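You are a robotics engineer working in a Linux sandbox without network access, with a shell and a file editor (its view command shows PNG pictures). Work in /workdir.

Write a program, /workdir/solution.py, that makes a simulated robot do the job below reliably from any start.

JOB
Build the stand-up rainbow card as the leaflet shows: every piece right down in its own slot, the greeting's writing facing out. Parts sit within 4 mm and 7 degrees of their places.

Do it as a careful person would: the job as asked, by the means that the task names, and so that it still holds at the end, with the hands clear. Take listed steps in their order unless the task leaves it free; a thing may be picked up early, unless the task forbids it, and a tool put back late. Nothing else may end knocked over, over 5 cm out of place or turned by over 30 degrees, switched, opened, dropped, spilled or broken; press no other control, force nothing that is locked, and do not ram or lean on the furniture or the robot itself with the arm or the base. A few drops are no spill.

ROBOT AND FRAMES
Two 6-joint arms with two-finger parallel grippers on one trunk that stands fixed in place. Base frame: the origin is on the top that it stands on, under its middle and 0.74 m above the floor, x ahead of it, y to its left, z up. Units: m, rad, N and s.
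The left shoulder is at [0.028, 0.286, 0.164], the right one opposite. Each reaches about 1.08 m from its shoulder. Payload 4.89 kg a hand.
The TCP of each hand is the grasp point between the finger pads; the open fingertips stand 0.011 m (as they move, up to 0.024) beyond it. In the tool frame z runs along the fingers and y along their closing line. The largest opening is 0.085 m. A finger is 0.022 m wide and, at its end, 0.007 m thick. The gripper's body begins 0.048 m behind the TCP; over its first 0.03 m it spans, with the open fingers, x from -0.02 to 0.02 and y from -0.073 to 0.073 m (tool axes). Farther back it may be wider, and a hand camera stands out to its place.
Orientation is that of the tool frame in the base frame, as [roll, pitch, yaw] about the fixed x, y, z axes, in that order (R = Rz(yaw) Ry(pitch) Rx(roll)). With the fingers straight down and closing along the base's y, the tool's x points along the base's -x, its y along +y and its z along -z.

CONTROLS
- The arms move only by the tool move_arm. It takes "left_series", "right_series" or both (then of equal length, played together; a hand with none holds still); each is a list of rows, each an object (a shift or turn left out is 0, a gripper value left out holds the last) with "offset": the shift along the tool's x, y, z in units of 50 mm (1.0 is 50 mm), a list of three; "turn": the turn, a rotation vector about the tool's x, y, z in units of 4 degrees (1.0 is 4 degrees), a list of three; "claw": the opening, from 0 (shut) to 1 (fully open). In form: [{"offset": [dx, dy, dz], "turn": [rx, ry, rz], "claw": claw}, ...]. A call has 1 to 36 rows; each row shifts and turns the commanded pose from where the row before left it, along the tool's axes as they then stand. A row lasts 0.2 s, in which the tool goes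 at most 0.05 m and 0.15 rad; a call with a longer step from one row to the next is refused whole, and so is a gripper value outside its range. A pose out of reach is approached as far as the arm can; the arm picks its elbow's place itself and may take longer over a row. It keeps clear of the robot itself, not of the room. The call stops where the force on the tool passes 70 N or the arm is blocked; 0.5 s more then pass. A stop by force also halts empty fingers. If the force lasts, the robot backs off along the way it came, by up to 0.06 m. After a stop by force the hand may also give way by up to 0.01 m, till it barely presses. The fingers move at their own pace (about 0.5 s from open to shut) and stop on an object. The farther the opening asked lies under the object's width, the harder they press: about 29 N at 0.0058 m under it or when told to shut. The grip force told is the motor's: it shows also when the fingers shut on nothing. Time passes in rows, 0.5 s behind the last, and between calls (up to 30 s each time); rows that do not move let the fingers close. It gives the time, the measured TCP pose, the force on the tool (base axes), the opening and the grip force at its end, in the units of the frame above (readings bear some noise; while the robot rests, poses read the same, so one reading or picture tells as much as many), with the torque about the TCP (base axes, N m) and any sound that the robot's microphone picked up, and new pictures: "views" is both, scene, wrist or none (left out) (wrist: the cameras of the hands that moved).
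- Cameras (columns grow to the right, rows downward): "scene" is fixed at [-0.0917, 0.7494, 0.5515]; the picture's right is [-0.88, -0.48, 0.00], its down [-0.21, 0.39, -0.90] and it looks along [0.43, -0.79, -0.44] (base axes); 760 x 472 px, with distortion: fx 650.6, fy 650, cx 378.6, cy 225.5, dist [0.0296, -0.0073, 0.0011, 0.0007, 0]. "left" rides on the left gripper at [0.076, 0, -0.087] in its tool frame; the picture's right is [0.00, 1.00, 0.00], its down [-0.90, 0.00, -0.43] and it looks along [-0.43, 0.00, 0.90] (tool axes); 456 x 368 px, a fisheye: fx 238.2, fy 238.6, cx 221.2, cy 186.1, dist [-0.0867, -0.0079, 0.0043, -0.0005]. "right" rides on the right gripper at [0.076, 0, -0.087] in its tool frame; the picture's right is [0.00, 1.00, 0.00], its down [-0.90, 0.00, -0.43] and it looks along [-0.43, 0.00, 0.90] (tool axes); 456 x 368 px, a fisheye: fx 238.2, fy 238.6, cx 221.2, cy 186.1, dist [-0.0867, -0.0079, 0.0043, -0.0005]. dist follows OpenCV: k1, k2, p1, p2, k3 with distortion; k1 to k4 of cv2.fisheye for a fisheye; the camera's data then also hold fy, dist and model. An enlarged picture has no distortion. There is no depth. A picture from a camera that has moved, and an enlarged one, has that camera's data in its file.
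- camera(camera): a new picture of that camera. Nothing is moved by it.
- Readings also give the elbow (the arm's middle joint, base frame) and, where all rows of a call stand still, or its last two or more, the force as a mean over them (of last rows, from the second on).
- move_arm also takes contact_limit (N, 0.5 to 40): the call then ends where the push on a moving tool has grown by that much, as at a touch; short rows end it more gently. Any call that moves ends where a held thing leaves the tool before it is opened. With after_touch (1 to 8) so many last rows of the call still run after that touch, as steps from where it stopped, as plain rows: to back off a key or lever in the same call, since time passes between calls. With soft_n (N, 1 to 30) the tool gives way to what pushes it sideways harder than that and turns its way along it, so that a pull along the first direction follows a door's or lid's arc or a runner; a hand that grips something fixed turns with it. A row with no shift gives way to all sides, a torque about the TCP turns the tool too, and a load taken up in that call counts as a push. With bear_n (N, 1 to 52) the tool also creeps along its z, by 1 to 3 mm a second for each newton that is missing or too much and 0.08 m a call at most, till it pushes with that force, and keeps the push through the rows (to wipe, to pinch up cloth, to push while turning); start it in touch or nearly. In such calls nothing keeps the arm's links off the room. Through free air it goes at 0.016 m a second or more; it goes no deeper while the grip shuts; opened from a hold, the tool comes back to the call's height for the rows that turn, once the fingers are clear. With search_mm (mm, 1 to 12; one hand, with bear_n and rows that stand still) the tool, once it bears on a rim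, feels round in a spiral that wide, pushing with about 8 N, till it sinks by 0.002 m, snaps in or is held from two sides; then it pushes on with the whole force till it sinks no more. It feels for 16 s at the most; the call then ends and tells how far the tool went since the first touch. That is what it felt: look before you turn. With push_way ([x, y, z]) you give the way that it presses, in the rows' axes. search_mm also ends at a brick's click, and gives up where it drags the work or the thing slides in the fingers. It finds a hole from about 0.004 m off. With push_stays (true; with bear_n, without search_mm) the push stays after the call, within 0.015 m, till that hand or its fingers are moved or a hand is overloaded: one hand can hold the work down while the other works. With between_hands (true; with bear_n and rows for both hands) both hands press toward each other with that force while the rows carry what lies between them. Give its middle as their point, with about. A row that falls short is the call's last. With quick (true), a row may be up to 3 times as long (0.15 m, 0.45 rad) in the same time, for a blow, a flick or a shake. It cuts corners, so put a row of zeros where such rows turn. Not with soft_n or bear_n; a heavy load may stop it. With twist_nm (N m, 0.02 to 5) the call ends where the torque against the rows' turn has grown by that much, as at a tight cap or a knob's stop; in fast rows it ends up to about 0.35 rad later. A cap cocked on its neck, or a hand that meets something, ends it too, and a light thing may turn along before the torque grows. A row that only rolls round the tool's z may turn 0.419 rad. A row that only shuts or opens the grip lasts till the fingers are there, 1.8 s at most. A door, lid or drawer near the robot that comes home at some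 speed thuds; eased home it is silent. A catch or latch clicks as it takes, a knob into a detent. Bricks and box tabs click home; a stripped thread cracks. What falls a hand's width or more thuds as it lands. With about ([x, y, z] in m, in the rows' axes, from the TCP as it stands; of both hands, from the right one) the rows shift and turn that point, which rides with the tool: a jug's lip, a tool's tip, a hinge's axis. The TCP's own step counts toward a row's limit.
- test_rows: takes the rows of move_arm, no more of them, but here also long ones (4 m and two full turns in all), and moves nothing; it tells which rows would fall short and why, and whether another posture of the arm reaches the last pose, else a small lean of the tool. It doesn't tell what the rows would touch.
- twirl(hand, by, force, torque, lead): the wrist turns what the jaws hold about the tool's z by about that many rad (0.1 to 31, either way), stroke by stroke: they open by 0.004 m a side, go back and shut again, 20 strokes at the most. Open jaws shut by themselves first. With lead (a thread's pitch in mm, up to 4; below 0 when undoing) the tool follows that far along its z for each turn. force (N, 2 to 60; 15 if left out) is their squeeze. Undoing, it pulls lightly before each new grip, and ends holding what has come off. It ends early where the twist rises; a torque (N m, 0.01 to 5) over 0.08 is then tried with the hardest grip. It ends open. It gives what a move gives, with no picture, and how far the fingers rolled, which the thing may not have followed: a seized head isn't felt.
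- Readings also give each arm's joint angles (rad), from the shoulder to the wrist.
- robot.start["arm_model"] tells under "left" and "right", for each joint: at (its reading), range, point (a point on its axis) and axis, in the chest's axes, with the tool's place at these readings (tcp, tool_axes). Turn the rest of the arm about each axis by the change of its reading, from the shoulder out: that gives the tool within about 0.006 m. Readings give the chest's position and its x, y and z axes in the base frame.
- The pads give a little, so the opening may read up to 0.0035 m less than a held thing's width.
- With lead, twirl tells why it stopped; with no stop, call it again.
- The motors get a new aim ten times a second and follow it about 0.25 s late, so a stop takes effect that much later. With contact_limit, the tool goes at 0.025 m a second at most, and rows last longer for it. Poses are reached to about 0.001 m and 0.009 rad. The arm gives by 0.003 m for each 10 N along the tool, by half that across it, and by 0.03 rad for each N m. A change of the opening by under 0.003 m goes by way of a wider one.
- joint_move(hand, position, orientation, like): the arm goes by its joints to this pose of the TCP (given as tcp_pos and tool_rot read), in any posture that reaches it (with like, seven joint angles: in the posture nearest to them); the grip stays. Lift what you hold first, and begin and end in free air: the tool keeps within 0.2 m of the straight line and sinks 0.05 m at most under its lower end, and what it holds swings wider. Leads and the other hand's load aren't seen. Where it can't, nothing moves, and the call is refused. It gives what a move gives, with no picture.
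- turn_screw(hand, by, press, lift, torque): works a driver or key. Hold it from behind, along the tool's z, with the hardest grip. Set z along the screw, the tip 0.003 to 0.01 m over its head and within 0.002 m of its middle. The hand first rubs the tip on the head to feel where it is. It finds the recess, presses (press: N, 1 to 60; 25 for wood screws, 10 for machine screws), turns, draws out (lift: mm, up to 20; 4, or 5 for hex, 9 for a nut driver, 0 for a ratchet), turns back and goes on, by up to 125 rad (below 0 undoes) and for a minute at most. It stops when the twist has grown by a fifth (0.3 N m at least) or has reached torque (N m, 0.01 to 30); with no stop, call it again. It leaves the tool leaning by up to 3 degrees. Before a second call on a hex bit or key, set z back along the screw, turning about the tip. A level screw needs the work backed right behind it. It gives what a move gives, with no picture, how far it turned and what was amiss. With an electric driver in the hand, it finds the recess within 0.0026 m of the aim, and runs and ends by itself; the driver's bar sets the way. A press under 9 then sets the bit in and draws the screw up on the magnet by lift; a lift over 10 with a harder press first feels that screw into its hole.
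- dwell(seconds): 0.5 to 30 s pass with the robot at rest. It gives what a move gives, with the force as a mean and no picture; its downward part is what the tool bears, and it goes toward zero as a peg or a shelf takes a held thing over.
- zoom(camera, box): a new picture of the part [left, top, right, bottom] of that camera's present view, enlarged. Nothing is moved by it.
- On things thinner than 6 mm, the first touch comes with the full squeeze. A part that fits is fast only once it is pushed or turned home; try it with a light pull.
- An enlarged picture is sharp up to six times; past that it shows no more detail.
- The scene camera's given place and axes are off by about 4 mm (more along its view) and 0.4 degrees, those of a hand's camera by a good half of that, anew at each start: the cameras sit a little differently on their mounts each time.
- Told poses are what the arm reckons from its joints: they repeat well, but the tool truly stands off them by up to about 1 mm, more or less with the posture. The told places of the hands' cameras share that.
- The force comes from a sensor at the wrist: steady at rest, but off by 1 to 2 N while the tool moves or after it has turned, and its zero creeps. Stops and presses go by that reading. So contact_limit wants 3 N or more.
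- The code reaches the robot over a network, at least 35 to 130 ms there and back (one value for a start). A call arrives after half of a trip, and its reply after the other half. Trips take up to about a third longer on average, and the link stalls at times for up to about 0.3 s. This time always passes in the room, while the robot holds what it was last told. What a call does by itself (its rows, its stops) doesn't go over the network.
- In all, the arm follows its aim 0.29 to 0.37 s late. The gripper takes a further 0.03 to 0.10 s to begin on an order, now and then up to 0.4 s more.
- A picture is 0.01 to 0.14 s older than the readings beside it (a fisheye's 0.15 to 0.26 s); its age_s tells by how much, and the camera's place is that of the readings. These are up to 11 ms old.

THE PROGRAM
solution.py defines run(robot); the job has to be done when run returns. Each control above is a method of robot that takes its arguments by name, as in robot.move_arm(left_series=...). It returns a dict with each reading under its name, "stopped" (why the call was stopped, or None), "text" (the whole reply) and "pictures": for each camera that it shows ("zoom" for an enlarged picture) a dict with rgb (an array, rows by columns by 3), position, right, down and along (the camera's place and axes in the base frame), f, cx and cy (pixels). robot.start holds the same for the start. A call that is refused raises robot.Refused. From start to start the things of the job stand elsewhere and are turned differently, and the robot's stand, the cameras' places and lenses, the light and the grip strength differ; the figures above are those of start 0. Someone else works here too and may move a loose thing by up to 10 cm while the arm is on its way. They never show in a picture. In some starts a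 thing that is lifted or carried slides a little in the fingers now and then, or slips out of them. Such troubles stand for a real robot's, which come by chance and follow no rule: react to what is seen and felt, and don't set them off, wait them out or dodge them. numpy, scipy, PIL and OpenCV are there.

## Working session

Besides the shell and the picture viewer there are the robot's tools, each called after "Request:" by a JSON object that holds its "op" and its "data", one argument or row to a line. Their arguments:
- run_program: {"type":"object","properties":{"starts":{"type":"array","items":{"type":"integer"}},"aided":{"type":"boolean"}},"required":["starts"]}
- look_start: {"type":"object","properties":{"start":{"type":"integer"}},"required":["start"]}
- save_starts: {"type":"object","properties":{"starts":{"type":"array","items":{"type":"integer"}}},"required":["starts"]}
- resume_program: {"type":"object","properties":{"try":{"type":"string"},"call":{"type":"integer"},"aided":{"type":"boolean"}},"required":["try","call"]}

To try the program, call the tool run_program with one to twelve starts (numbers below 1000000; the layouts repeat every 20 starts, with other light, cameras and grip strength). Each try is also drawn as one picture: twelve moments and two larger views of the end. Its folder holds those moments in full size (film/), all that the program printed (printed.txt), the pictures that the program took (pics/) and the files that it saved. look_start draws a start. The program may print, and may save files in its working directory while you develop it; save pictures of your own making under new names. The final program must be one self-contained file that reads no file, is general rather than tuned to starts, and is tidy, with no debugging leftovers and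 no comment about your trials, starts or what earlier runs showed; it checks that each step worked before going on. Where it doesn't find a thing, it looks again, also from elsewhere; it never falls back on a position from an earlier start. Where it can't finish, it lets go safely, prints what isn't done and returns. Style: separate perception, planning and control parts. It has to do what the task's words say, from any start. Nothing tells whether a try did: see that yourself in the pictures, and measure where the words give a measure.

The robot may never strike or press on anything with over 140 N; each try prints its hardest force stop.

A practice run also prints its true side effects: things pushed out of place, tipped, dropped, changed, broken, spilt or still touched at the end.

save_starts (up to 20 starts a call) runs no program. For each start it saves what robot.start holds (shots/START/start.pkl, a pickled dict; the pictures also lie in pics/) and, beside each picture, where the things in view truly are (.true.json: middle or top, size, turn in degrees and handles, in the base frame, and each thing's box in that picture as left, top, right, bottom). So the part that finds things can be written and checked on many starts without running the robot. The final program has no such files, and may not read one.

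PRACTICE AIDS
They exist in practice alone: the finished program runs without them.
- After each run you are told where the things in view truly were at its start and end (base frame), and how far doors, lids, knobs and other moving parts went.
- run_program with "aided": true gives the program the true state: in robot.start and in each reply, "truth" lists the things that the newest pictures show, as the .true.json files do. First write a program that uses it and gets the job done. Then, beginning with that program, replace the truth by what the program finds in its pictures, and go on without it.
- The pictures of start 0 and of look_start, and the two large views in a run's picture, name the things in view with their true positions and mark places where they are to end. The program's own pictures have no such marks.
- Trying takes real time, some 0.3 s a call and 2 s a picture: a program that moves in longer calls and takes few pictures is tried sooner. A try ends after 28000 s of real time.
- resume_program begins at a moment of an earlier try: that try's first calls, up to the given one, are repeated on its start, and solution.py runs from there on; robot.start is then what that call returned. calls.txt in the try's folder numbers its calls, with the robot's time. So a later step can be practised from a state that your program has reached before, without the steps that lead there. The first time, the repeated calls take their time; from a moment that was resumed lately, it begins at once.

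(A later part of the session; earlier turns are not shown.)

View /workdir/runs/034_start30349/film.png

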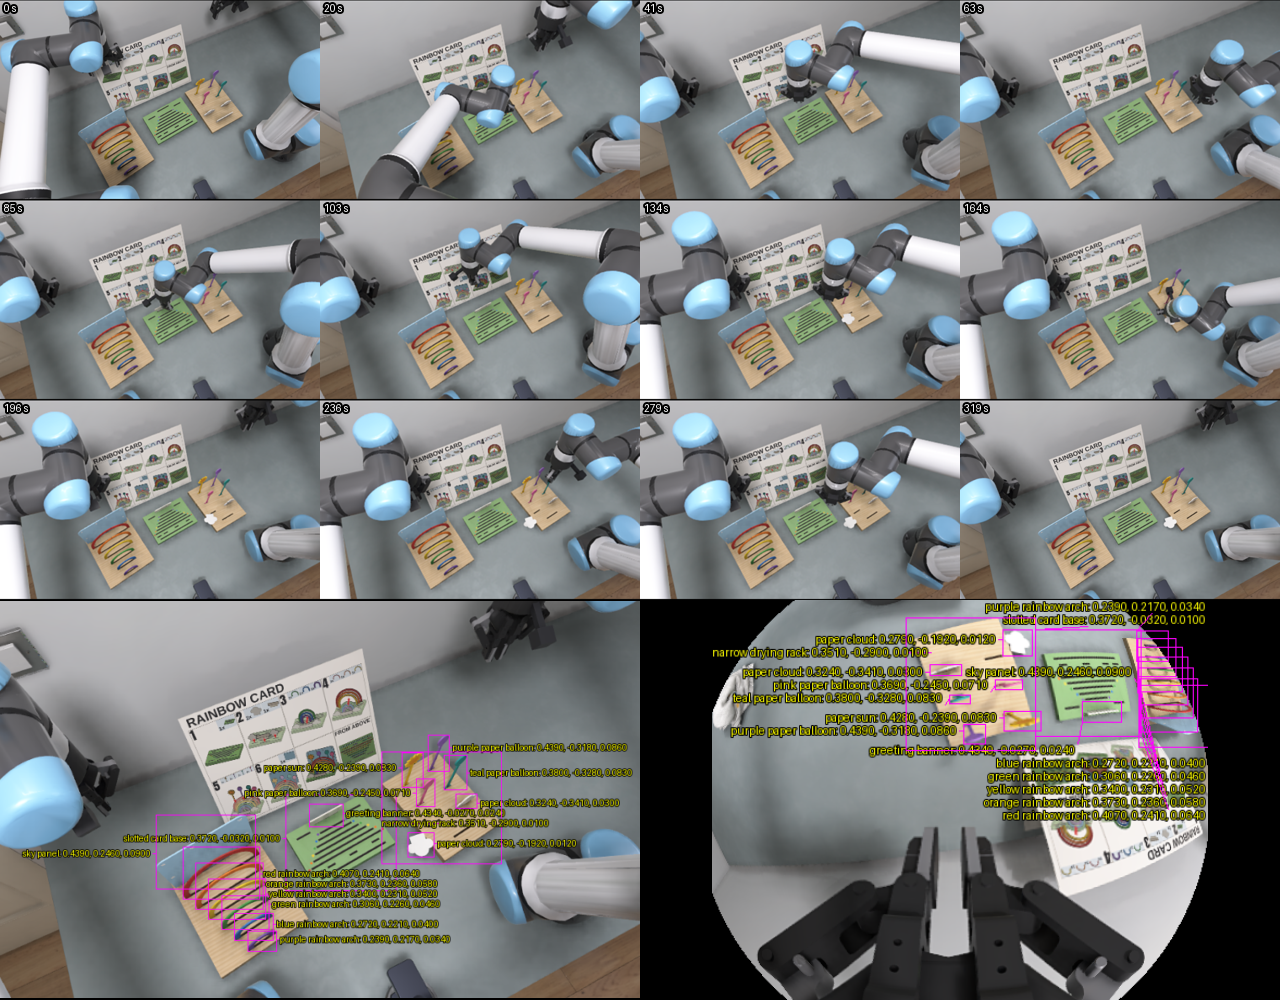

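```bash
cd /workdir; ls runs/034_start30349 runs/034_start30349/film; ls runs/034_start30349/pics | grep png | tr '\n' ' '; wc -l runs/034_start30349/calls.txt; cut -c1-110 runs/034_start30349/calls.txt | sed -n 55,186p; ls src dev
```

```text
runs/034_start30349:
calls.txt
film
film.png
pics
printed.txt
solution.py

runs/034_start30349/film:
00_0s.png
01_20s.png
02_41s.png
03_63s.png
04_85s.png
05_103s.png
06_134s.png
07_164s.png
08_196s.png
09_236s.png
10_279s.png
11_319s.png
000_left.png 000_right.png 000_scene.png 004_left.png 005_right.png 006_zoom.png 007_zoom.png 008_zoom.png 012_zoom.png 014_zoom.png 017_zoom.png 019_zoom.png 022_zoom.png 024_zoom.png 031_zoom.png 033_zoom.png 036_zoom.png 038_zoom.png 041_zoom.png 043_zoom.png 048_zoom.png 050_zoom.png 058_zoom.png 060_zoom.png 073_zoom.png 077_zoom.png 078_zoom.png 083_zoom.png 085_zoom.png 097_left.png 098_right.png 102_zoom.png 105_zoom.png 109_zoom.png 125_left.png 126_right.png 129_zoom.png 133_zoom.png 136_zoom.png 154_left.png 155_right.png 158_zoom.png 162_zoom.png 165_zoom.png 171_left.png 172_right.png 175_zoom.png 178_zoom.png 182_zoom.png 187_left.png 188_right.png 192_zoom.png 195_zoom.png 198_zoom.png 204_left.png 205_right.png 208_zoom.png 211_zoom.png 215_zoom.png 186 runs/034_start30349/calls.txt
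55 94.9 s move_arm
56 96.6 s move_arm
57 97.9 s move_arm
58 99.8 s move_arm
59 99.8 s zoom
60 100.0 s test_rows
61 103.2 s move_arm
62 103.3 s zoom
63 103.4 s zoom
64 103.8 s test_rows
65 103.9 s test_rows
66 110.4 s move_arm
67 110.4 s zoom
68 113.2 s move_arm
69 113.2 s zoom
70 116.0 s move_arm
71 117.5 s move_arm
72 119.6 s move_arm
73 119.7 s test_rows
74 122.7 s move_arm
75 122.7 s test_rows
76 125.8 s move_arm
77 125.9 s test_rows
78 128.4 s move_arm
79 128.4 s camera
80 128.4 s camera
81 128.8 s test_rows
82 134.1 s move_arm
83 134.1 s zoom
84 134.2 s test_rows
85 138.9 s move_arm
86 138.9 s zoom
87 139.0 s test_rows
88 143.7 s move_arm
89 143.7 s zoom
90 146.3 s test_rows
91 146.4 s test_rows
92 154.5 s move_arm
93 156.8 s move_arm
94 159.1 s move_arm
95 161.6 s move_arm
96 164.3 s move_arm
97 166.0 s move_arm
98 166.1 s test_rows
99 173.2 s move_arm
100 173.2 s test_rows
101 175.1 s move_arm
102 175.1 s camera
103 175.2 s camera
104 175.5 s test_rows
105 180.8 s move_arm
106 180.8 s zoom
107 180.9 s test_rows
108 185.6 s move_arm
109 185.6 s zoom
110 185.7 s test_rows
111 190.3 s move_arm
112 190.4 s zoom
113 193.1 s test_rows
114 196.4 s move_arm
115 196.4 s test_rows
116 196.5 s test_rows
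117 204.6 s move_arm
118 207.0 s move_arm
119 210.1 s move_arm
120 211.8 s move_arm
121 213.9 s move_arm
122 214.0 s test_rows
123 221.9 s move_arm
124 222.8 s move_arm
125 222.8 s test_rows
126 225.3 s move_arm
127 225.3 s camera
128 225.4 s camera
129 225.7 s test_rows
130 231.0 s move_arm
131 231.1 s zoom
132 231.1 s test_rows
133 235.8 s move_arm
134 235.9 s zoom
135 235.9 s test_rows
136 240.6 s move_arm
137 240.7 s zoom
138 242.8 s test_rows
139 247.1 s move_arm
140 247.2 s test_rows
141 249.1 s move_arm
142 249.1 s camera
143 249.2 s camera
144 249.5 s test_rows
145 254.8 s move_arm
146 254.8 s zoom
147 254.9 s test_rows
148 259.6 s move_arm
149 259.6 s zoom
150 259.7 s test_rows
151 264.4 s move_arm
152 264.4 s zoom
153 266.6 s test_rows
154 270.9 s move_arm
155 270.9 s test_rows
156 272.8 s move_arm
157 272.8 s camera
158 272.9 s camera
159 273.2 s test_rows
160 278.5 s move_arm
161 278.6 s zoom
162 278.6 s test_rows
163 283.3 s move_arm
164 283.4 s zoom
165 283.4 s test_rows
166 288.1 s move_arm
167 288.2 s zoom
168 290.3 s test_rows
169 294.6 s move_arm
170 294.6 s test_rows
171 296.5 s move_arm
172 296.6 s camera
173 296.6 s camera
174 297.0 s test_rows
175 302.2 s move_arm
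176 302.3 s zoom
177 302.4 s test_rows
178 307.0 s move_arm
179 307.1 s zoom
180 307.1 s test_rows
181 311.8 s move_arm
182 311.9 s zoom
183 314.1 s test_rows
184 315.8 s move_arm
185 315.9 s test_rows
186 319.2 s move_arm
dev:
basic.py
core.py
d1.py
d2.py
d3.py
d4.py
d5.py
d6.py
e1.py
ed.py
edge.py
ev.sh
ev2.sh
fb.py
final_032.py
geo.py
j1.py
j2.py
j3.py
j4.py
j5.py
j6.py
j7.py
le.py
lg.py
lo.py
lw.py
m.png
m1.png
measure.py
mont.py
mv.py
ov.sh
plan_test.py
rand_test.py
sh.sh
sheet.py
slips.py
sup.py
sup2.py
t1.py
t2.py
t3.py
t4.py
t5.py
t6.py
t7.py
t8.py
t9.py
t_face.py
t_face2.py
t_flip.py
t_ink.py
t_ins.py
t_last.py
t_last2.py
t_loose.py
t_sky.py
t_sure.py
tr.py
tr2.py
u1.py
u10.py
u11.py
u12.py
u2.py
u3.py
u4.py
u5.py
u6.py
u7.py
u8.py
u9.py
why.py
why2.py
wrap.py

src:
a_kit.py
b_see.py
c_plan.py
d_control.py
e_job.py
```

```bash
cd /workdir && sed -n 560,1150p solution.py
```

```text
    shown = ~(covers & (distance < distance[:, None] - 5 * MM)).any(axis=1)
    pinch = apply(inv(frame) @ view.tool, (0, 0, FINGERTIP - 8 * MM))
    prior = held_near(frame, pinch, (0.01, 0.15, 0.01, 2, 0.01, 2))
    return fit_edges(view, edges[:, shown], frame, (2.5, 1.5), view.evened(), view.without([]), prior)[0]


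def fit_fingers(view, tool):
    """Where the other hand's shut fingers appear, seen from their flat side."""
    side = np.sign(apply(inv(tool), view.eye)[1])
    flanks = [(MM * np.array([11 * x, 8 * side, z]), (0, 0, 1), (x, 0, 0)) for x in (-1, 1) for z in range(-10, 19)]
    spans = np.maximum(1.5, np.array([3, 1.5, 1]) * MM / view.pixel_size(tool))
    prior = held_near(tool, np.zeros(3), (2, 0.01, 0.01, 0.01, 0.5, 0.01))
    frame, _, agree = fit_edges(view, np.array(flanks).swapaxes(0, 1), tool, spans,
                                -view.evened().max(axis=2), view.without([]), prior)
    return frame if agree.mean() > 0.4 else tool


def fit_face_on(view, piece, tool, hold, steps):
    """How a piece sits in the other hand, which shows its face. Returns that and the fit's support.

    The search begins with the first of these steps; the longer it is, the farther the search goes.
    """
    guess = frame = tool @ hold
    image, masked = view.evened(), view.without(finger_solids(tool, THICKNESS))
    pinch = apply(inv(hold), (0, 0, FINGERTIP - 8 * MM))
    for step in steps:
        edges = piece.silhouette(apply(inv(frame), view.eye), 2 * MM)
        angles = np.linspace(-15, 15, 61) * DEG * step / MM
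        turned = [frame @ turned_about(pinch, (0, angle, 0)) for angle in angles]
        frame = search_edges(view, edges, turned, (0, 2), step, image, masked)
    spans = np.maximum(1.5, np.array([2.5, 1.5, 1]) * MM / view.pixel_size(guess))
    prior = held_near(frame, pinch, (5, 0.3, 5, 0.3, 50, 0.3))
    frame, visible, agree = fit_edges(view, edges, frame, spans, image, masked, prior)
    change = twist(pose(-pinch) @ inv(guess) @ frame @ pose(pinch))
    slide = pose(change[:3] * (1, 0, 1)) @ turned_about(pinch, change[3:] * (0, 1, 0))
    return hold @ slide, agree.sum() / max(visible.sum(), len(agree) / 2)


def locate_held(view, piece, tool, hold):
    """A piece's pose in the other hand, where it may have slid, swung or be upside down; None if not seen."""
    tool = fit_fingers(view, tool)
    upside_down = hold @ turned_about((0, 0, piece.height / 2), (0, np.pi, 0))
    far = (max(2 * MM, piece.half_width / 25), MM)
    best, needed = None, 0.5
    for guess, steps in ((hold, (MM,)), (hold, far), (upside_down, far)):
        fit, support = fit_face_on(view, piece, tool, guess, steps)
        if support > needed:
            best, needed = fit, support + 0.03
    return best


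def upper_rim(view, image, piece, frame):
    """The image's values along the visible part of a piece's upper rim, if the piece has this pose."""
    points, normals = piece.rim(2 * MM)
    eye = apply(inv(frame), view.eye)
    shown = (np.sum(unit(eye - points) * normals, axis=1) > 0.3) & (points[:, 2] > piece.height * 0.6)
    values = sample(image, view.project(apply(frame, points))[None])[0]
    return values[shown & np.isfinite(values.reshape(len(points), -1)).all(axis=1)]


def piece_support(view, piece, frame):
    """The share of a piece's upper rim that shows its colour, if the piece has this pose."""
    colours = upper_rim(view, view.without([]), piece, frame)
    wanted = hue(piece.colour)
    tolerance = 0.04 + 0.45 * np.linalg.norm(wanted - 1 / 3)
    return np.sum(np.linalg.norm(hue(colours) - wanted, axis=1) < tolerance) / max(len(colours), 4)


def locate_board(view, board, pieces, guesses, slack=1.0):
    """The best fit of a board from rough poses; None unless it and its pieces are plainly seen."""
    best, best_score = None, 0.0
    for guess in guesses:
        turned = [guess @ pose(turn=(0, 0, angle)) for angle in np.arange(-6, 7, 1.5) * DEG]
        frame = search_edges(view, board_edges(board, apply(inv(guess), view.eye)), turned, (0, 1), 2.2 * MM,
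                             view.rgb @ board.tint, behind_pieces(view, board, guess, pieces))
        frame, _ = fit_board(view, board, frame, pieces, slack)
        frame, support = fit_board(view, board, frame, pieces, slack)
        shown = np.mean([piece_support(view, piece, piece.slot.seat(frame))
                         for piece in pieces if piece.slot and piece.slot.board is board] or [1])
        if support > 0.72 and shown > 0.2 and support + shown > best_score:
            best, best_score = frame, support + shown
    return best


def locate_leaflet(views, racks):
    """A frame on the leaflet's lower edge, which is the plainest pale edge on the table behind the racks."""
    behind = np.mean([apply(rack.pose, (0, rack.size[1] / 2, -BOARD_HEIGHT)) for rack in racks], axis=0)
    sides = [[(x, y, 0) for y in np.linspace(-0.12, 0.12, 40)] for x in (-3 * MM, 3 * MM)]

    def contrast(frame):
        paleness = [sample(view.rgb, view.project(apply(frame, sides))).min(axis=-1) for view in views]
        return np.nansum(np.tanh(10 * np.diff(np.log1p(paleness), axis=1)))

    return max((pose(behind + (x * MM, 0, 0), (0, 0, yaw * DEG)) for x in range(4, 90, 2) for yaw in range(-8, 9)),
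               key=contrast)


def ink_share(view, frame):
    """How much of the banner's face toward the camera is covered with dark writing; None if it is hidden."""
    y = np.copysign(THICKNESS / 2, apply(inv(frame), view.eye)[1])
    x, z = np.meshgrid(np.linspace(-36, 36, 150) * MM, np.linspace(21, 33, 25) * MM)
    shade = sample(view.without([]), view.project(apply(frame, np.dstack([x, np.full_like(x, y), z])))).sum(axis=-1)
    shade = shade[np.isfinite(shade)]
    return np.mean(shade < 0.72 * np.percentile(shade, 75)) if len(shade) > x.size / 2 else None


def colour_map(view, piece, kit):
    """For each pixel, from 0 to 1, how much it looks like this loose piece."""
    rgb = cv2.GaussianBlur(view.rgb, (0, 0), 0.7) + 2
    wanted = hue(piece.colour)

    def distinct(colour):
        return np.linalg.norm(hue(colour) - wanted) > 0.07

    rivals = filter(distinct, [np.ones(3)] + [thing.colour for thing in kit.boards + kit.pieces])
    own, *others = (np.linalg.norm(hue(rgb) - hue(colour), axis=-1) for colour in (piece.colour, *rivals))
    nearest = np.min(others, axis=0)
    likely = np.clip(0.5 + 2 * (nearest - own) / (nearest + own), 0, 1)
    if not distinct(np.ones(3)):
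        paleness = np.clip(rgb.min(axis=-1), 1, 255)
        window = 2 * int(min(0.07 * view.focal[0] / view.eye[2], 100)) + 1
        likely *= np.clip(5 * (paleness / cv2.medianBlur(paleness.astype(np.uint8), window) - 1.15), 0, 1)
    standing = kit.standing()
    hidden = view.covered_by(other.faces(other.pose) for other in standing)
    likely[hidden] = np.maximum(likely[hidden], UNSEEN)
    likely[view.covered_by((other.faces(other.pose) for other in standing if not distinct(other.colour)), 3)] = UNSEEN
    return likely.astype(np.float32)


def colour_patches(view, piece, kit):
    """The middles and areas of the patches that have a piece's colour, on the table before the leaflet."""
    spacing, far_end = 2 * MM, kit.leaflet[0, 3]
    grid = ground_grid(piece.last_known[:2, 3], 0.45, spacing, BOARD_HEIGHT)
    shown = sample(colour_map(view, piece, kit), view.project(grid)) > 0.55
    shown &= (grid[..., 0] > -0.03) & (grid[..., 0] < far_end)
    labels, count = ndimage.label(ndimage.binary_dilation(shown, iterations=4))
    areas = ndimage.sum_labels(shown, labels, range(1, count + 1)) * spacing ** 2
    patches = [(grid[shown & (labels == k + 1)].mean(axis=0), areas[k]) for k in np.flatnonzero(areas > 5e-5)]
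    return [(middle, area) for middle, area in patches if middle[0] < far_end - 25 * MM]


def overlap(views, maps, piece, frame):
    """How well, from 0 to 1, a piece with this pose and the patches of its colour there cover each other."""
    both = either = 0
    for view, image in zip(views, maps):
        shape = view.silhouette([piece.faces(frame)])
        near = grown(shape, int(15 * MM / view.pixel_size(frame))) & (image != np.float32(UNSEEN))
        both += np.minimum(shape, image)[near].sum()
        either += np.maximum(shape, image)[near].sum()
    return both / max(either, 100)


def locate_loose(views, piece, kit, centre):
    """The pose of a lost piece near this point, in one of its slots or not; None if it isn't there."""
    maps = [colour_map(view, piece, kit) for view in views]
    frame = fit_loose(views, maps, piece, centre)
    score = overlap(views, maps, piece, frame)
    for slot in (piece.home, piece.goal):
        for seat in slot.swayed_seats():
            rims = [upper_rim(view, image, piece, seat) for view, image in zip(views, maps)]
            rim_shown = sum(len(rim) > 8 and rim.mean() > 0.7 for rim in rims) > 1
            if rim_shown and score < max(0.6, overlap(views, maps, piece, seat) + 0.15):
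                return slot.seat()
    return frame if score > 0.5 else None


def fit_loose(views, maps, piece, centre):
    """The likeliest pose of a piece that lies or leans anyhow near this point.

    Random poses are scored by the piece's colour just inside and outside its outline in all views,
    and the best of them are improved in ever smaller steps.
    """
    rng = np.random.default_rng(0)
    rim, normals = piece.rim(min((piece.height + piece.half_width) / 16, 11 * MM))

    def seen(images, points):
        return np.array([np.nan_to_num(sample(image, view.project(points)), nan=UNSEEN)
                         for view, image in zip(views, images)])

    def scores(turns, shifts, blur):
        images = [cv2.GaussianBlur(image, (0, 0), blur / view.pixel_size(pose(centre)))
                  for view, image in zip(views, maps)]
        points = np.vstack([rim - 1.2 * MM * normals, rim + (0.2 * MM + 2 * blur) * normals]) - middle
        placed = points @ turns.as_matrix().swapaxes(1, 2) + shifts[:, None]
        inside, outside = seen(images, placed).reshape(len(views), len(shifts), 2, -1).mean(axis=(0, 3)).T
        return inside - outside - 20 * np.maximum(-placed[:, :len(rim), 2].min(axis=1), 0)

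    cells = np.vstack([ground_grid(centre, 0.12, 3 * MM, z) for z in np.arange(2, 150, 6) * MM])
    evidence = seen(maps, cells).prod(axis=0) + 1e-6
    cells, middle, count = cells[evidence > 0.5 * evidence.max()], rim.mean(axis=0), 30000
    tilts = rng.normal(90, np.resize((10, 60), count))
    turns = Rotation.from_euler("yxz", np.c_[rng.uniform(0, 360, count), tilts, rng.uniform(0, 360, count)], True)
    shifts = rng.choice(cells, count) - turns.apply(rng.choice(piece.points, count) - middle)
    score = scores(turns, shifts, 5 * MM)
    for step, kept in zip(np.geomspace(6, 0.2, 24) * MM, np.geomspace(200, 3, 24).astype(int)):
        parents = np.repeat(np.argsort(-score)[:kept], 60)
        change = rng.normal(0, step, (len(parents), 6)) * np.tile(np.linspace(0, 1.5, 60), kept)[:, None]
        half_turns = Rotation.from_rotvec(np.outer(np.arange(len(parents)) % 60 == 1, (0, np.pi, 0)))
        turns = Rotation.from_rotvec(change[:, 3:] * (2, 2, 1) / rim.std(axis=0).max()) * turns[parents] * half_turns
        shifts = shifts[parents] + change[:, :3] * (1, 1, 2)
        score = scores(turns, shifts, max(0.7 * step, 0.5 * MM))
        best = score.reshape(kept, 60).argmax(axis=1) + 60 * np.arange(kept)
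        turns, shifts, score = turns[best], shifts[best], score[best]
    best = score.argmax()
    return pose(shifts[best], turns[best].as_rotvec()) @ pose(-middle)


def solve_mount(tools, sightings):
    """The camera's pose on the tool, from tool poses and one board's poses in the camera's frame."""
    first = tools[0] @ NOMINAL_MOUNT @ sightings[0]
    noise = MM * np.array([0.15, 0.15, 0.2, 1.5, 1.5, 0.7])
    tolerance = MM * np.array([3, 3, 3, 4, 4, 4])

    def unpack(x):
        return NOMINAL_MOUNT @ pose(x[:3], x[3:6]), first @ pose(x[6:9], x[9:])

    def residuals(x):
        mount, board = unpack(x)
        errors = [twist(inv(board) @ tool @ mount @ seen) / noise for tool, seen in zip(tools, sightings)]
        level = np.r_[(board[2, 3] - BOARD_HEIGHT) / (0.6 * MM), board[:2, 2] / 0.002]
        return np.r_[np.ravel(errors), level, x[:6] / tolerance]

    result = least_squares(residuals, np.zeros(12), x_scale=1e-3)
    return unpack(result.x)[0], np.abs(result.fun).max()


# ======================================================================================
# Planning
# ======================================================================================

FINGERS_DOWN = pose(turn=(np.pi, 0, 0))
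PICK_GAP = 12 * MM
RELEASE_GAP = 7 * MM
RELEASE_SWING = 18 * MM
LIFT_OUT = SLOT_DEPTH + 10 * MM
LOOSE_PLAY = 14 * MM
LOOSE_APPROACH = 35 * MM
RIM_BITE = 14 * MM
MEETING_POINT = (0.36, 0, 0.40)


def looking_down(position, yaw=np.pi):
    return pose(position, (0, 0, yaw)) @ FINGERS_DOWN


def line(start, end, step=45 * MM):
    """Poses from just after the start to the end, each within one row of the one before."""
    change = twist(inv(start) @ end)
    count = int(max(np.linalg.norm(change[:3]) / step, np.linalg.norm(change[3:]) / (3 * step))) + 1
    return [start @ pose(change[:3] * k / count, change[3:] * k / count) for k in range(1, count + 1)]


def ending_at(path, goal):
    return path and path + line(path[-1], goal)


def chain(start, end, radius, count):
    """A row of spheres (x, y, z, radius)."""
    return np.c_[np.linspace(start, end, count), np.full(count, radius)]


def prism_clearance(prisms, spheres):
    """The least distance between any of the prisms and any of the spheres, in the prisms' frame."""
    if not len(spheres):
        return np.inf
    x, y, z, radius = spheres.T[:, :, None]
    x0, x1, z0, z1, y0, y1 = prisms.T
    slope = (y1 - y0) / (z1 - z0)
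    side = (np.abs(y) - y0 - slope * (np.clip(z, z0, z1) - z0)) / np.hypot(1, slope)
    beyond = np.array([np.maximum(x0 - x, x - x1), side, np.maximum(z0 - z, z - z1)])
    distance = np.linalg.norm(np.maximum(beyond, 0), axis=0) + np.minimum(beyond.max(axis=0), 0)
    return (distance - radius).min()


def sphere_clearance(first, second):
    return (cdist(first[:, :3], second[:, :3]) - first[:, 3:] - second[:, 3]).min()


def seen_from(frame, spheres):
    return np.c_[apply(inv(frame), spheres[:, :3]), spheres[:, 3]]


def hand_outline(tool, gap):
    """Points along the hand's edges, as spheres without size."""
    x0, x1, z0, z1, y0, y1 = gripper_prisms(gap).T
    points = np.vstack([np.c_[x, side * (y0 + share * (y1 - y0)), z0 + share * (z1 - z0)]
                        for x in (x0, x1) for side in (-1, 0, 1) for share in (0, 1)])
    return np.c_[apply(tool, points), np.zeros(len(points))]


@dataclass
class Posture:
    """An arm at one tool pose: its last joint's angle, and its links as spheres."""
    roll: float
    upper: np.ndarray
    lower: np.ndarray
    hand: np.ndarray

    def spheres(self):
< truncated lines 300-314 >
...de = np.sign(self.origin[1])
        self.offset = abs((points[5] - points[0]) @ axes[1])
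        self.upper_arm, self.forearm = length(1, 3), length(3, 4)
        self.wrist, self.tool_length = np.abs(axes[5:] @ (model["tcp"] + chest - points[5]))
        self.bend_range = model["range"][3]
        self.roll_limit = model["range"][6][1]
        self.column = chain(self.origin - (0, 0, 0.13), self.origin, 0.066, 4)

    def posture(self, tool):
        """None if the pose is out of reach."""
        up, along, tcp = np.array([0, 0, 1.0]), tool[:3, 2], tool[:3, 3]
        centre = tcp - self.tool_length * along
        x, y, _ = centre - self.origin
        if np.hypot(x, y) < self.offset + 0.03:
            return None
        heading = np.arctan2(y, x) + self.side * np.arcsin(self.offset / np.hypot(x, y))
        ahead = np.array([np.cos(heading), np.sin(heading), 0])
        inward = self.side * np.cross(ahead, up)
        forward = self.side * np.cross(inward, along)
        if np.linalg.norm(forward) < 0.25:
            return None
        forward = unit(forward)
        knee = centre - self.wrist * forward
        end = knee - self.offset * inward
        span = np.linalg.norm(end - self.origin)
        a, b = self.upper_arm, self.forearm
        bend = np.arccos(np.clip((span ** 2 - a ** 2 - b ** 2) / (2 * a * b), -1, 1))
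        if not self.bend_range[0] + 0.25 < bend < self.bend_range[1] - 0.1:
            return None
        rise = (np.arctan2((end - self.origin) @ up, (end - self.origin) @ ahead)
                + np.arctan2(b * np.sin(bend), a + b * np.cos(bend)))
        elbow = self.origin + a * (np.cos(rise) * ahead + np.sin(rise) * up)
        upper = [self.column,
                 chain(self.origin + 0.04 * inward, self.origin + 0.16 * inward, 0.062, 4),
                 chain(self.origin + 0.138 * inward, elbow + 0.138 * inward, 0.052, 12),
                 chain(elbow + 0.02 * inward, elbow + 0.15 * inward, 0.062, 4)]
        lower = [chain(elbow, end, 0.044, 12),
                 chain(end - 0.02 * inward, knee, 0.044, 5),
                 chain(knee - 0.02 * forward, centre, 0.044, 4),
                 chain(centre - 0.02 * along, centre + 0.08 * along, 0.044, 4)]
        hand = np.c_[apply(tool, [(0, 0, 0), (0, 0, -0.08), (0.07, 0, -0.1)]), (0.03, 0.07, 0.035)]
        roll = np.arctan2(np.cross(-forward, tool[:3, 0]) @ along, -forward @ tool[:3, 0])
        return Posture(roll, np.vstack(upper), np.vstack(lower), hand)

    def reaches(self, path):
        postures = [self.posture(tool) for tool in path]
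        return all(postures) and np.abs(np.unwrap([each.roll for each in postures])).max() < self.roll_limit

    def sweep(self, start, end):
        """Poses on an arc about the shoulder, turning the way that the wrist can; None if none."""
        def polar(tool):
            x, y, z = tool[:3, 3] - self.origin
            lean = np.cross((0, 0, -1), tool[:3, 2])
            lean = unit(lean) * np.arctan2(np.linalg.norm(lean), -tool[2, 2])
            upright = pose(turn=-lean) @ tool
            bearing = self.side * (wrapped(self.side * np.arctan2(y, x) - 0.5) + 0.5)
            return np.r_[np.hypot(x, y), bearing, z, np.arctan2(upright[1, 0], upright[0, 0]), lean]

        def tool_at(radius, bearing, z, yaw, *lean):
            position = self.origin + (radius * np.cos(bearing), radius * np.sin(bearing), z)
            return pose(position, lean) @ looking_down((0, 0, 0), yaw)

        first, last = polar(start), polar(end)
        short_turn = wrapped(last[3] - first[3])
        for turn in (short_turn, short_turn - np.copysign(2 * np.pi, short_turn)):
            last[3] = first[3] + turn
            change = last - first
            way = np.linalg.norm(change[:3] * (1, max(first[0], last[0]), 1))
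            count = int(max(way / 0.045, (abs(turn) + np.linalg.norm(change[4:])) / 0.14)) + 1
            path = [tool_at(*values) for values in np.linspace(first, last, count + 1)[1:]]
            if self.reaches(path):
                return path
        return None

    def parking(self, heading, height):
        """A pose out of the way, with the arm turned outward by this angle."""
        turn = pose(self.origin * (1, 1, 0), (0, 0, self.side * heading))
        return turn @ looking_down((0.36, -self.side * self.offset, height))


class Surroundings:
    """What an arm has to keep clear of: boards, standing pieces, the leaflet and the trunk."""

    def __init__(self, kit, arms, ignored=None):
        self.arms, self.leaflet = arms, kit.leaflet
        self.trunk = np.vstack([chain((-0.1, 0, 0.085), (0.035, 0, 0.085), 0.035, 6),
                                chain((-0.01, 0, 0.02), (-0.01, 0, 0.05), 0.05, 2),
                                chain((-0.01, 0, 0.1), (-0.19, 0, 0.9), 0.022, 30)])
        things, self.top = [], BOARD_HEIGHT
        for piece in kit.standing():
            if piece is not ignored:
                sway = THICKNESS / 2 + 0.008 * piece.points[:, 2]
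                things.append(np.c_[apply(piece.slot.seat(), piece.points), sway])
                self.top = max(self.top, things[-1][:, 2].max())
        for board in kit.boards:
            steps = [np.linspace(-half, half, 12) for half in board.size / 2 - 0.008]
            grid = [(x, y, -BOARD_HEIGHT / 2) for x, y in itertools.product(*steps)]
            things.append(np.c_[apply(board.pose, grid), np.full(len(grid), BOARD_HEIGHT / 2)])
        self.things = np.vstack(things)
        self.tree = cKDTree(self.things[:, :3])

    def _room_clearance(self, spheres):
        """To the table, and to the leaflet, which leans back from behind the racks."""
        x, _, z, radius = seen_from(self.leaflet, spheres).T
        slope = z * np.sin(LEAFLET_LEAN) - x * np.cos(LEAFLET_LEAN)
        return (np.minimum(np.maximum(slope, z - LEAFLET_HEIGHT), z) - radius).min()

    def clearance(self, hand, tool, gap, load=None):
        """The room to spare at this tool pose; `load` is a held piece with its pose on the tool."""
        posture = self.arms[hand].posture(tool)
        if posture is None or abs(posture.roll) > self.arms[hand].roll_limit - 0.045:
            return -np.inf
        robot = np.vstack([self.trunk, self.arms[OTHER[hand]].column])
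        bulky = np.vstack([robot, posture.upper]) + (0, 0, 0, 6 * MM)
        links = np.vstack([posture.upper[4:], posture.lower])
        near = np.vstack([self.things[self.tree.query_ball_point(apply(tool, (0, 0, -0.06)), 0.14)], bulky])
        spare = [prism_clearance(gripper_prisms(gap), seen_from(tool, near)),
                 sphere_clearance(links, robot) - 10 * MM,
                 sphere_clearance(posture.lower[-12:], posture.upper) - 3 * MM,
                 (self.tree.query(links[:, :3])[0] - links[:, 3]).min() - 8 * MM,
                 self._room_clearance(np.vstack([links, hand_outline(tool, gap)]))]
        if load:
            piece, hold = load
            body = np.c_[apply(tool @ hold, piece.points), np.full(len(piece.points), 4 * MM)]
            spare += [self.tree.query(body[:, :3])[0].min() - 7 * MM,
                      sphere_clearance(body, bulky), self._room_clearance(body)]
        return min(spare)

    def headroom(self, hand, tool, gap):
        """The least room to spare on the way straight down to this tool pose."""
        return min(self.clearance(hand, raised(tool, lift), gap) for lift in (0, 0.012, 0.025, 0.045, 0.07))

    def release_height(self, hand, tool):
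        """How far above this pose the fingers, which spring wide as they let go, miss the neighbours."""
        return next((lift for lift in (0, 3 * MM, 6 * MM)
                     if self.clearance(hand, raised(tool, lift), RELEASE_SWING) > -MM), 0)

    def is_free(self, hand, path, gap, load=None, margin=0.0):
        return all(self.clearance(hand, tool, gap, load) > margin for tool in path)

    def viewpoint(self, hand, point, offset, roll):
        """A free pose, fingers down and wrist at this angle, with the point near that tool offset."""
        for shift in (0, 0.03, -0.03, 0.06, 0.09, 0.12):
            spot = looking_down(point + (shift, 0, offset[2]))
            posture = self.arms[hand].posture(spot)
            if posture:
                spot = spot @ pose(turn=(0, 0, roll - posture.roll)) @ pose((-offset[0], -offset[1], 0))
                if self.is_free(hand, [spot, raised(spot, 0.06)], PICK_GAP, margin=10 * MM):
                    return spot
        return None

    def openness(self, points):
        """For each point, the level distance to the nearest thing, the robot or the leaflet."""
        solid = np.vstack([self.things, self.trunk[:8]] + [arm.column + (0, 0, 0, 0.06) for arm in self.arms.values()])
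        around = (cdist(points[:, :2], solid[:, :2]) - solid[:, 3]).min(axis=1)
        return np.minimum(around, -apply(inv(self.leaflet), points)[:, 0])

    def table_spots(self, hand, tool, gap, load):
        """Poses, turned like this one, that hold the load just over the table; the most open first."""
        body = apply(tool @ load[1], load[0].points)
        low, high = self.things[:, :2].min(axis=0), self.things[:, :2].max(axis=0)
        places = itertools.product(np.linspace(0.1, high[0], 12), np.linspace(low[1], high[1], 20))
        shifts = [np.r_[place - body[:, :2].mean(axis=0), 25 * MM - body[:, 2].min()] for place in places]
        for shift in sorted(shifts, key=lambda shift: -self.openness(body[::6] + shift).min())[:30]:
            spot = pose(shift) @ tool
            if self.is_free(hand, line(raised(spot, 0.15), spot), gap, load):
                yield spot

    def way_out(self, hand, tool, gap, load):
        """A pose at or beside this one, from which the load can rise without catching on anything."""
        def spare(spot):
            return min(MM, *(self.clearance(hand, each, gap, load)
                             for each in line(spot, raised(spot, self.top - LIFT_OUT), 10 * MM)))

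        shifts = [(0, 0, 0)] + [reach * MM * np.array([np.cos(heading * DEG), np.sin(heading * DEG), 0])
                                for reach in (10, 20, 30) for heading in range(0, 360, 45)]
        return max((pose(shift) @ tool for shift in shifts), key=spare)

    def routes(self, hand, start, goal, gap, load=None):
        """Free paths up from the start and across to above the goal, the highest first."""
        def lifts(tool):
            lowest = hand_outline(tool, gap)[:, 2].min()
            if load:
                lowest = min(lowest, apply(tool @ load[1], load[0].points)[:, 2].min())
            heights = np.unique(np.maximum(np.arange(self.top + 0.03, 0.04, -0.035) - lowest, 0))
            return [height for height in heights if self.arms[hand].reaches(line(tool, raised(tool, height)))]

        for leaving, arriving in sorted(itertools.product(lifts(start) or [0], lifts(goal)), key=sum, reverse=True):
            up, over = raised(start, leaving), raised(goal, arriving)
            across = self.arms[hand].sweep(up, over)
            if across and self.is_free(hand, across, gap, load, 4 * MM):
                yield line(start, up) + across

    def route(self, *task, choice=0):
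        return next(itertools.islice(self.routes(*task), choice, None), None)

    def arm_clearance(self, hand, path, other_path):
        """The least distance between the two arms, over all poses of both paths."""
        first, second = ([posture.spheres() for posture in map(self.arms[side].posture, poses) if posture]
                         for side, poses in ((hand, path), (OTHER[hand], other_path)))
        return sphere_clearance(np.vstack(first), np.vstack(second)) if first and second else np.inf

    def parking_spots(self, hand, other_path, spare):
        """Poses at which this hand's arm is that far from the other one's path."""
        spots = [self.arms[hand].parking(heading * DEG, height)
                 for heading in (10, 40, 75, -15, 110, 165) for height in (0.42, 0.62)]
        return [spot for spot in spots if self.arm_clearance(hand, [spot], other_path) > spare]


@dataclass(eq=False)
class Grip:
    """A way to hold a piece: a hand, the tool's pose in the piece's frame and the width held.

    With a `slant`, the fingers close at that angle to the faces, and the piece turns as it is lifted.
    """
    hand: str
    on_piece: np.ndarray
    width: float = THICKNESS
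    slant: float = 0.0

    @property
    def span(self):
        """The gap at which the fingers meet the piece."""
        return self.width / np.cos(self.slant) + RIM_BITE * abs(np.tan(self.slant))

    @property
    def opening(self):
        return self.span + LOOSE_PLAY * np.cos(self.slant) ** 2

    def taking(self, frame):
        """The tool's pose for taking a piece that has this pose."""
        return frame @ self.on_piece @ turned_about((0, 0, FINGERTIP - RIM_BITE / 2), (self.slant, 0, 0))


def face_grips(pinches):
    return [Grip(hand, pose((x, 0, z), (0, lean, 0)) @ looking_down((0, 0, FINGERTIP), yaw))
            for hand, (x, z, lean), yaw in itertools.product(HANDS, pinches, (0, np.pi))]


def rim_grips(piece):
    """Grips on the faces, all round the rim."""
    points, normals = piece.rim(max(piece.height / 4, 15 * MM))
    tips = points - RIM_BITE * normals
    return face_grips(np.c_[tips[:, 0], tips[:, 2], np.arctan2(normals[:, 0], normals[:, 2])])


def loose_grips(piece):
    """Further grips for a fallen piece: round the rim, also aslant, and on its edges."""
    grips = [Grip(grip.hand, grip.on_piece, slant=slant * DEG) for grip in rim_grips(piece) for slant in (0, 35, -35)]
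    for hand, (x, z, turn, width), side in itertools.product(HANDS, piece.necks, (90, -90)):
        underside = pose((x, 0, z), (0, turn, 0)) @ pose(turn=(side * DEG, 0, 0)) @ pose((0, 0, -THICKNESS / 2))
        for yaw, lean in itertools.product((90, -90), (0, 20, -20)):
            tip = underside @ looking_down((0, 0, 0), yaw * DEG) @ pose(turn=(0, lean * DEG, 0))
            grips.append(Grip(hand, tip @ pose((11 * MM * np.sign(lean), 0, -fingertip(width))), width))
    return grips


def awkwardness(tool, spare):
    """Grows with the hand's lean and the lack of room; infinite if the hand doesn't fit."""
    if spare <= 0:
        return np.inf
    return (np.arccos(np.clip(-tool[2, 2], -1, 1)) / (21 * DEG)) ** 2 + max(0.0, 1.5 - spare / (2.5 * MM))


def gathering_cost(frame, grip, room):
    """The cost of taking a loose piece that has this pose."""
    tool, gap = grip.taking(frame), grip.opening
    if tool[2, 2] > -0.3:
        return np.inf
    spare = min(room.clearance(grip.hand, backed_off(tool, distance * MM), gap) for distance in (4, 18))
    if spare > 0:
        spare = min(spare, room.headroom(grip.hand, backed_off(tool, LOOSE_APPROACH), gap))
    return awkwardness(tool, spare) + 10 * abs(grip.slant)


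def taking_cost(piece, grip, room):
    if not piece.slot:
        return gathering_cost(piece.pose, grip, room)
```

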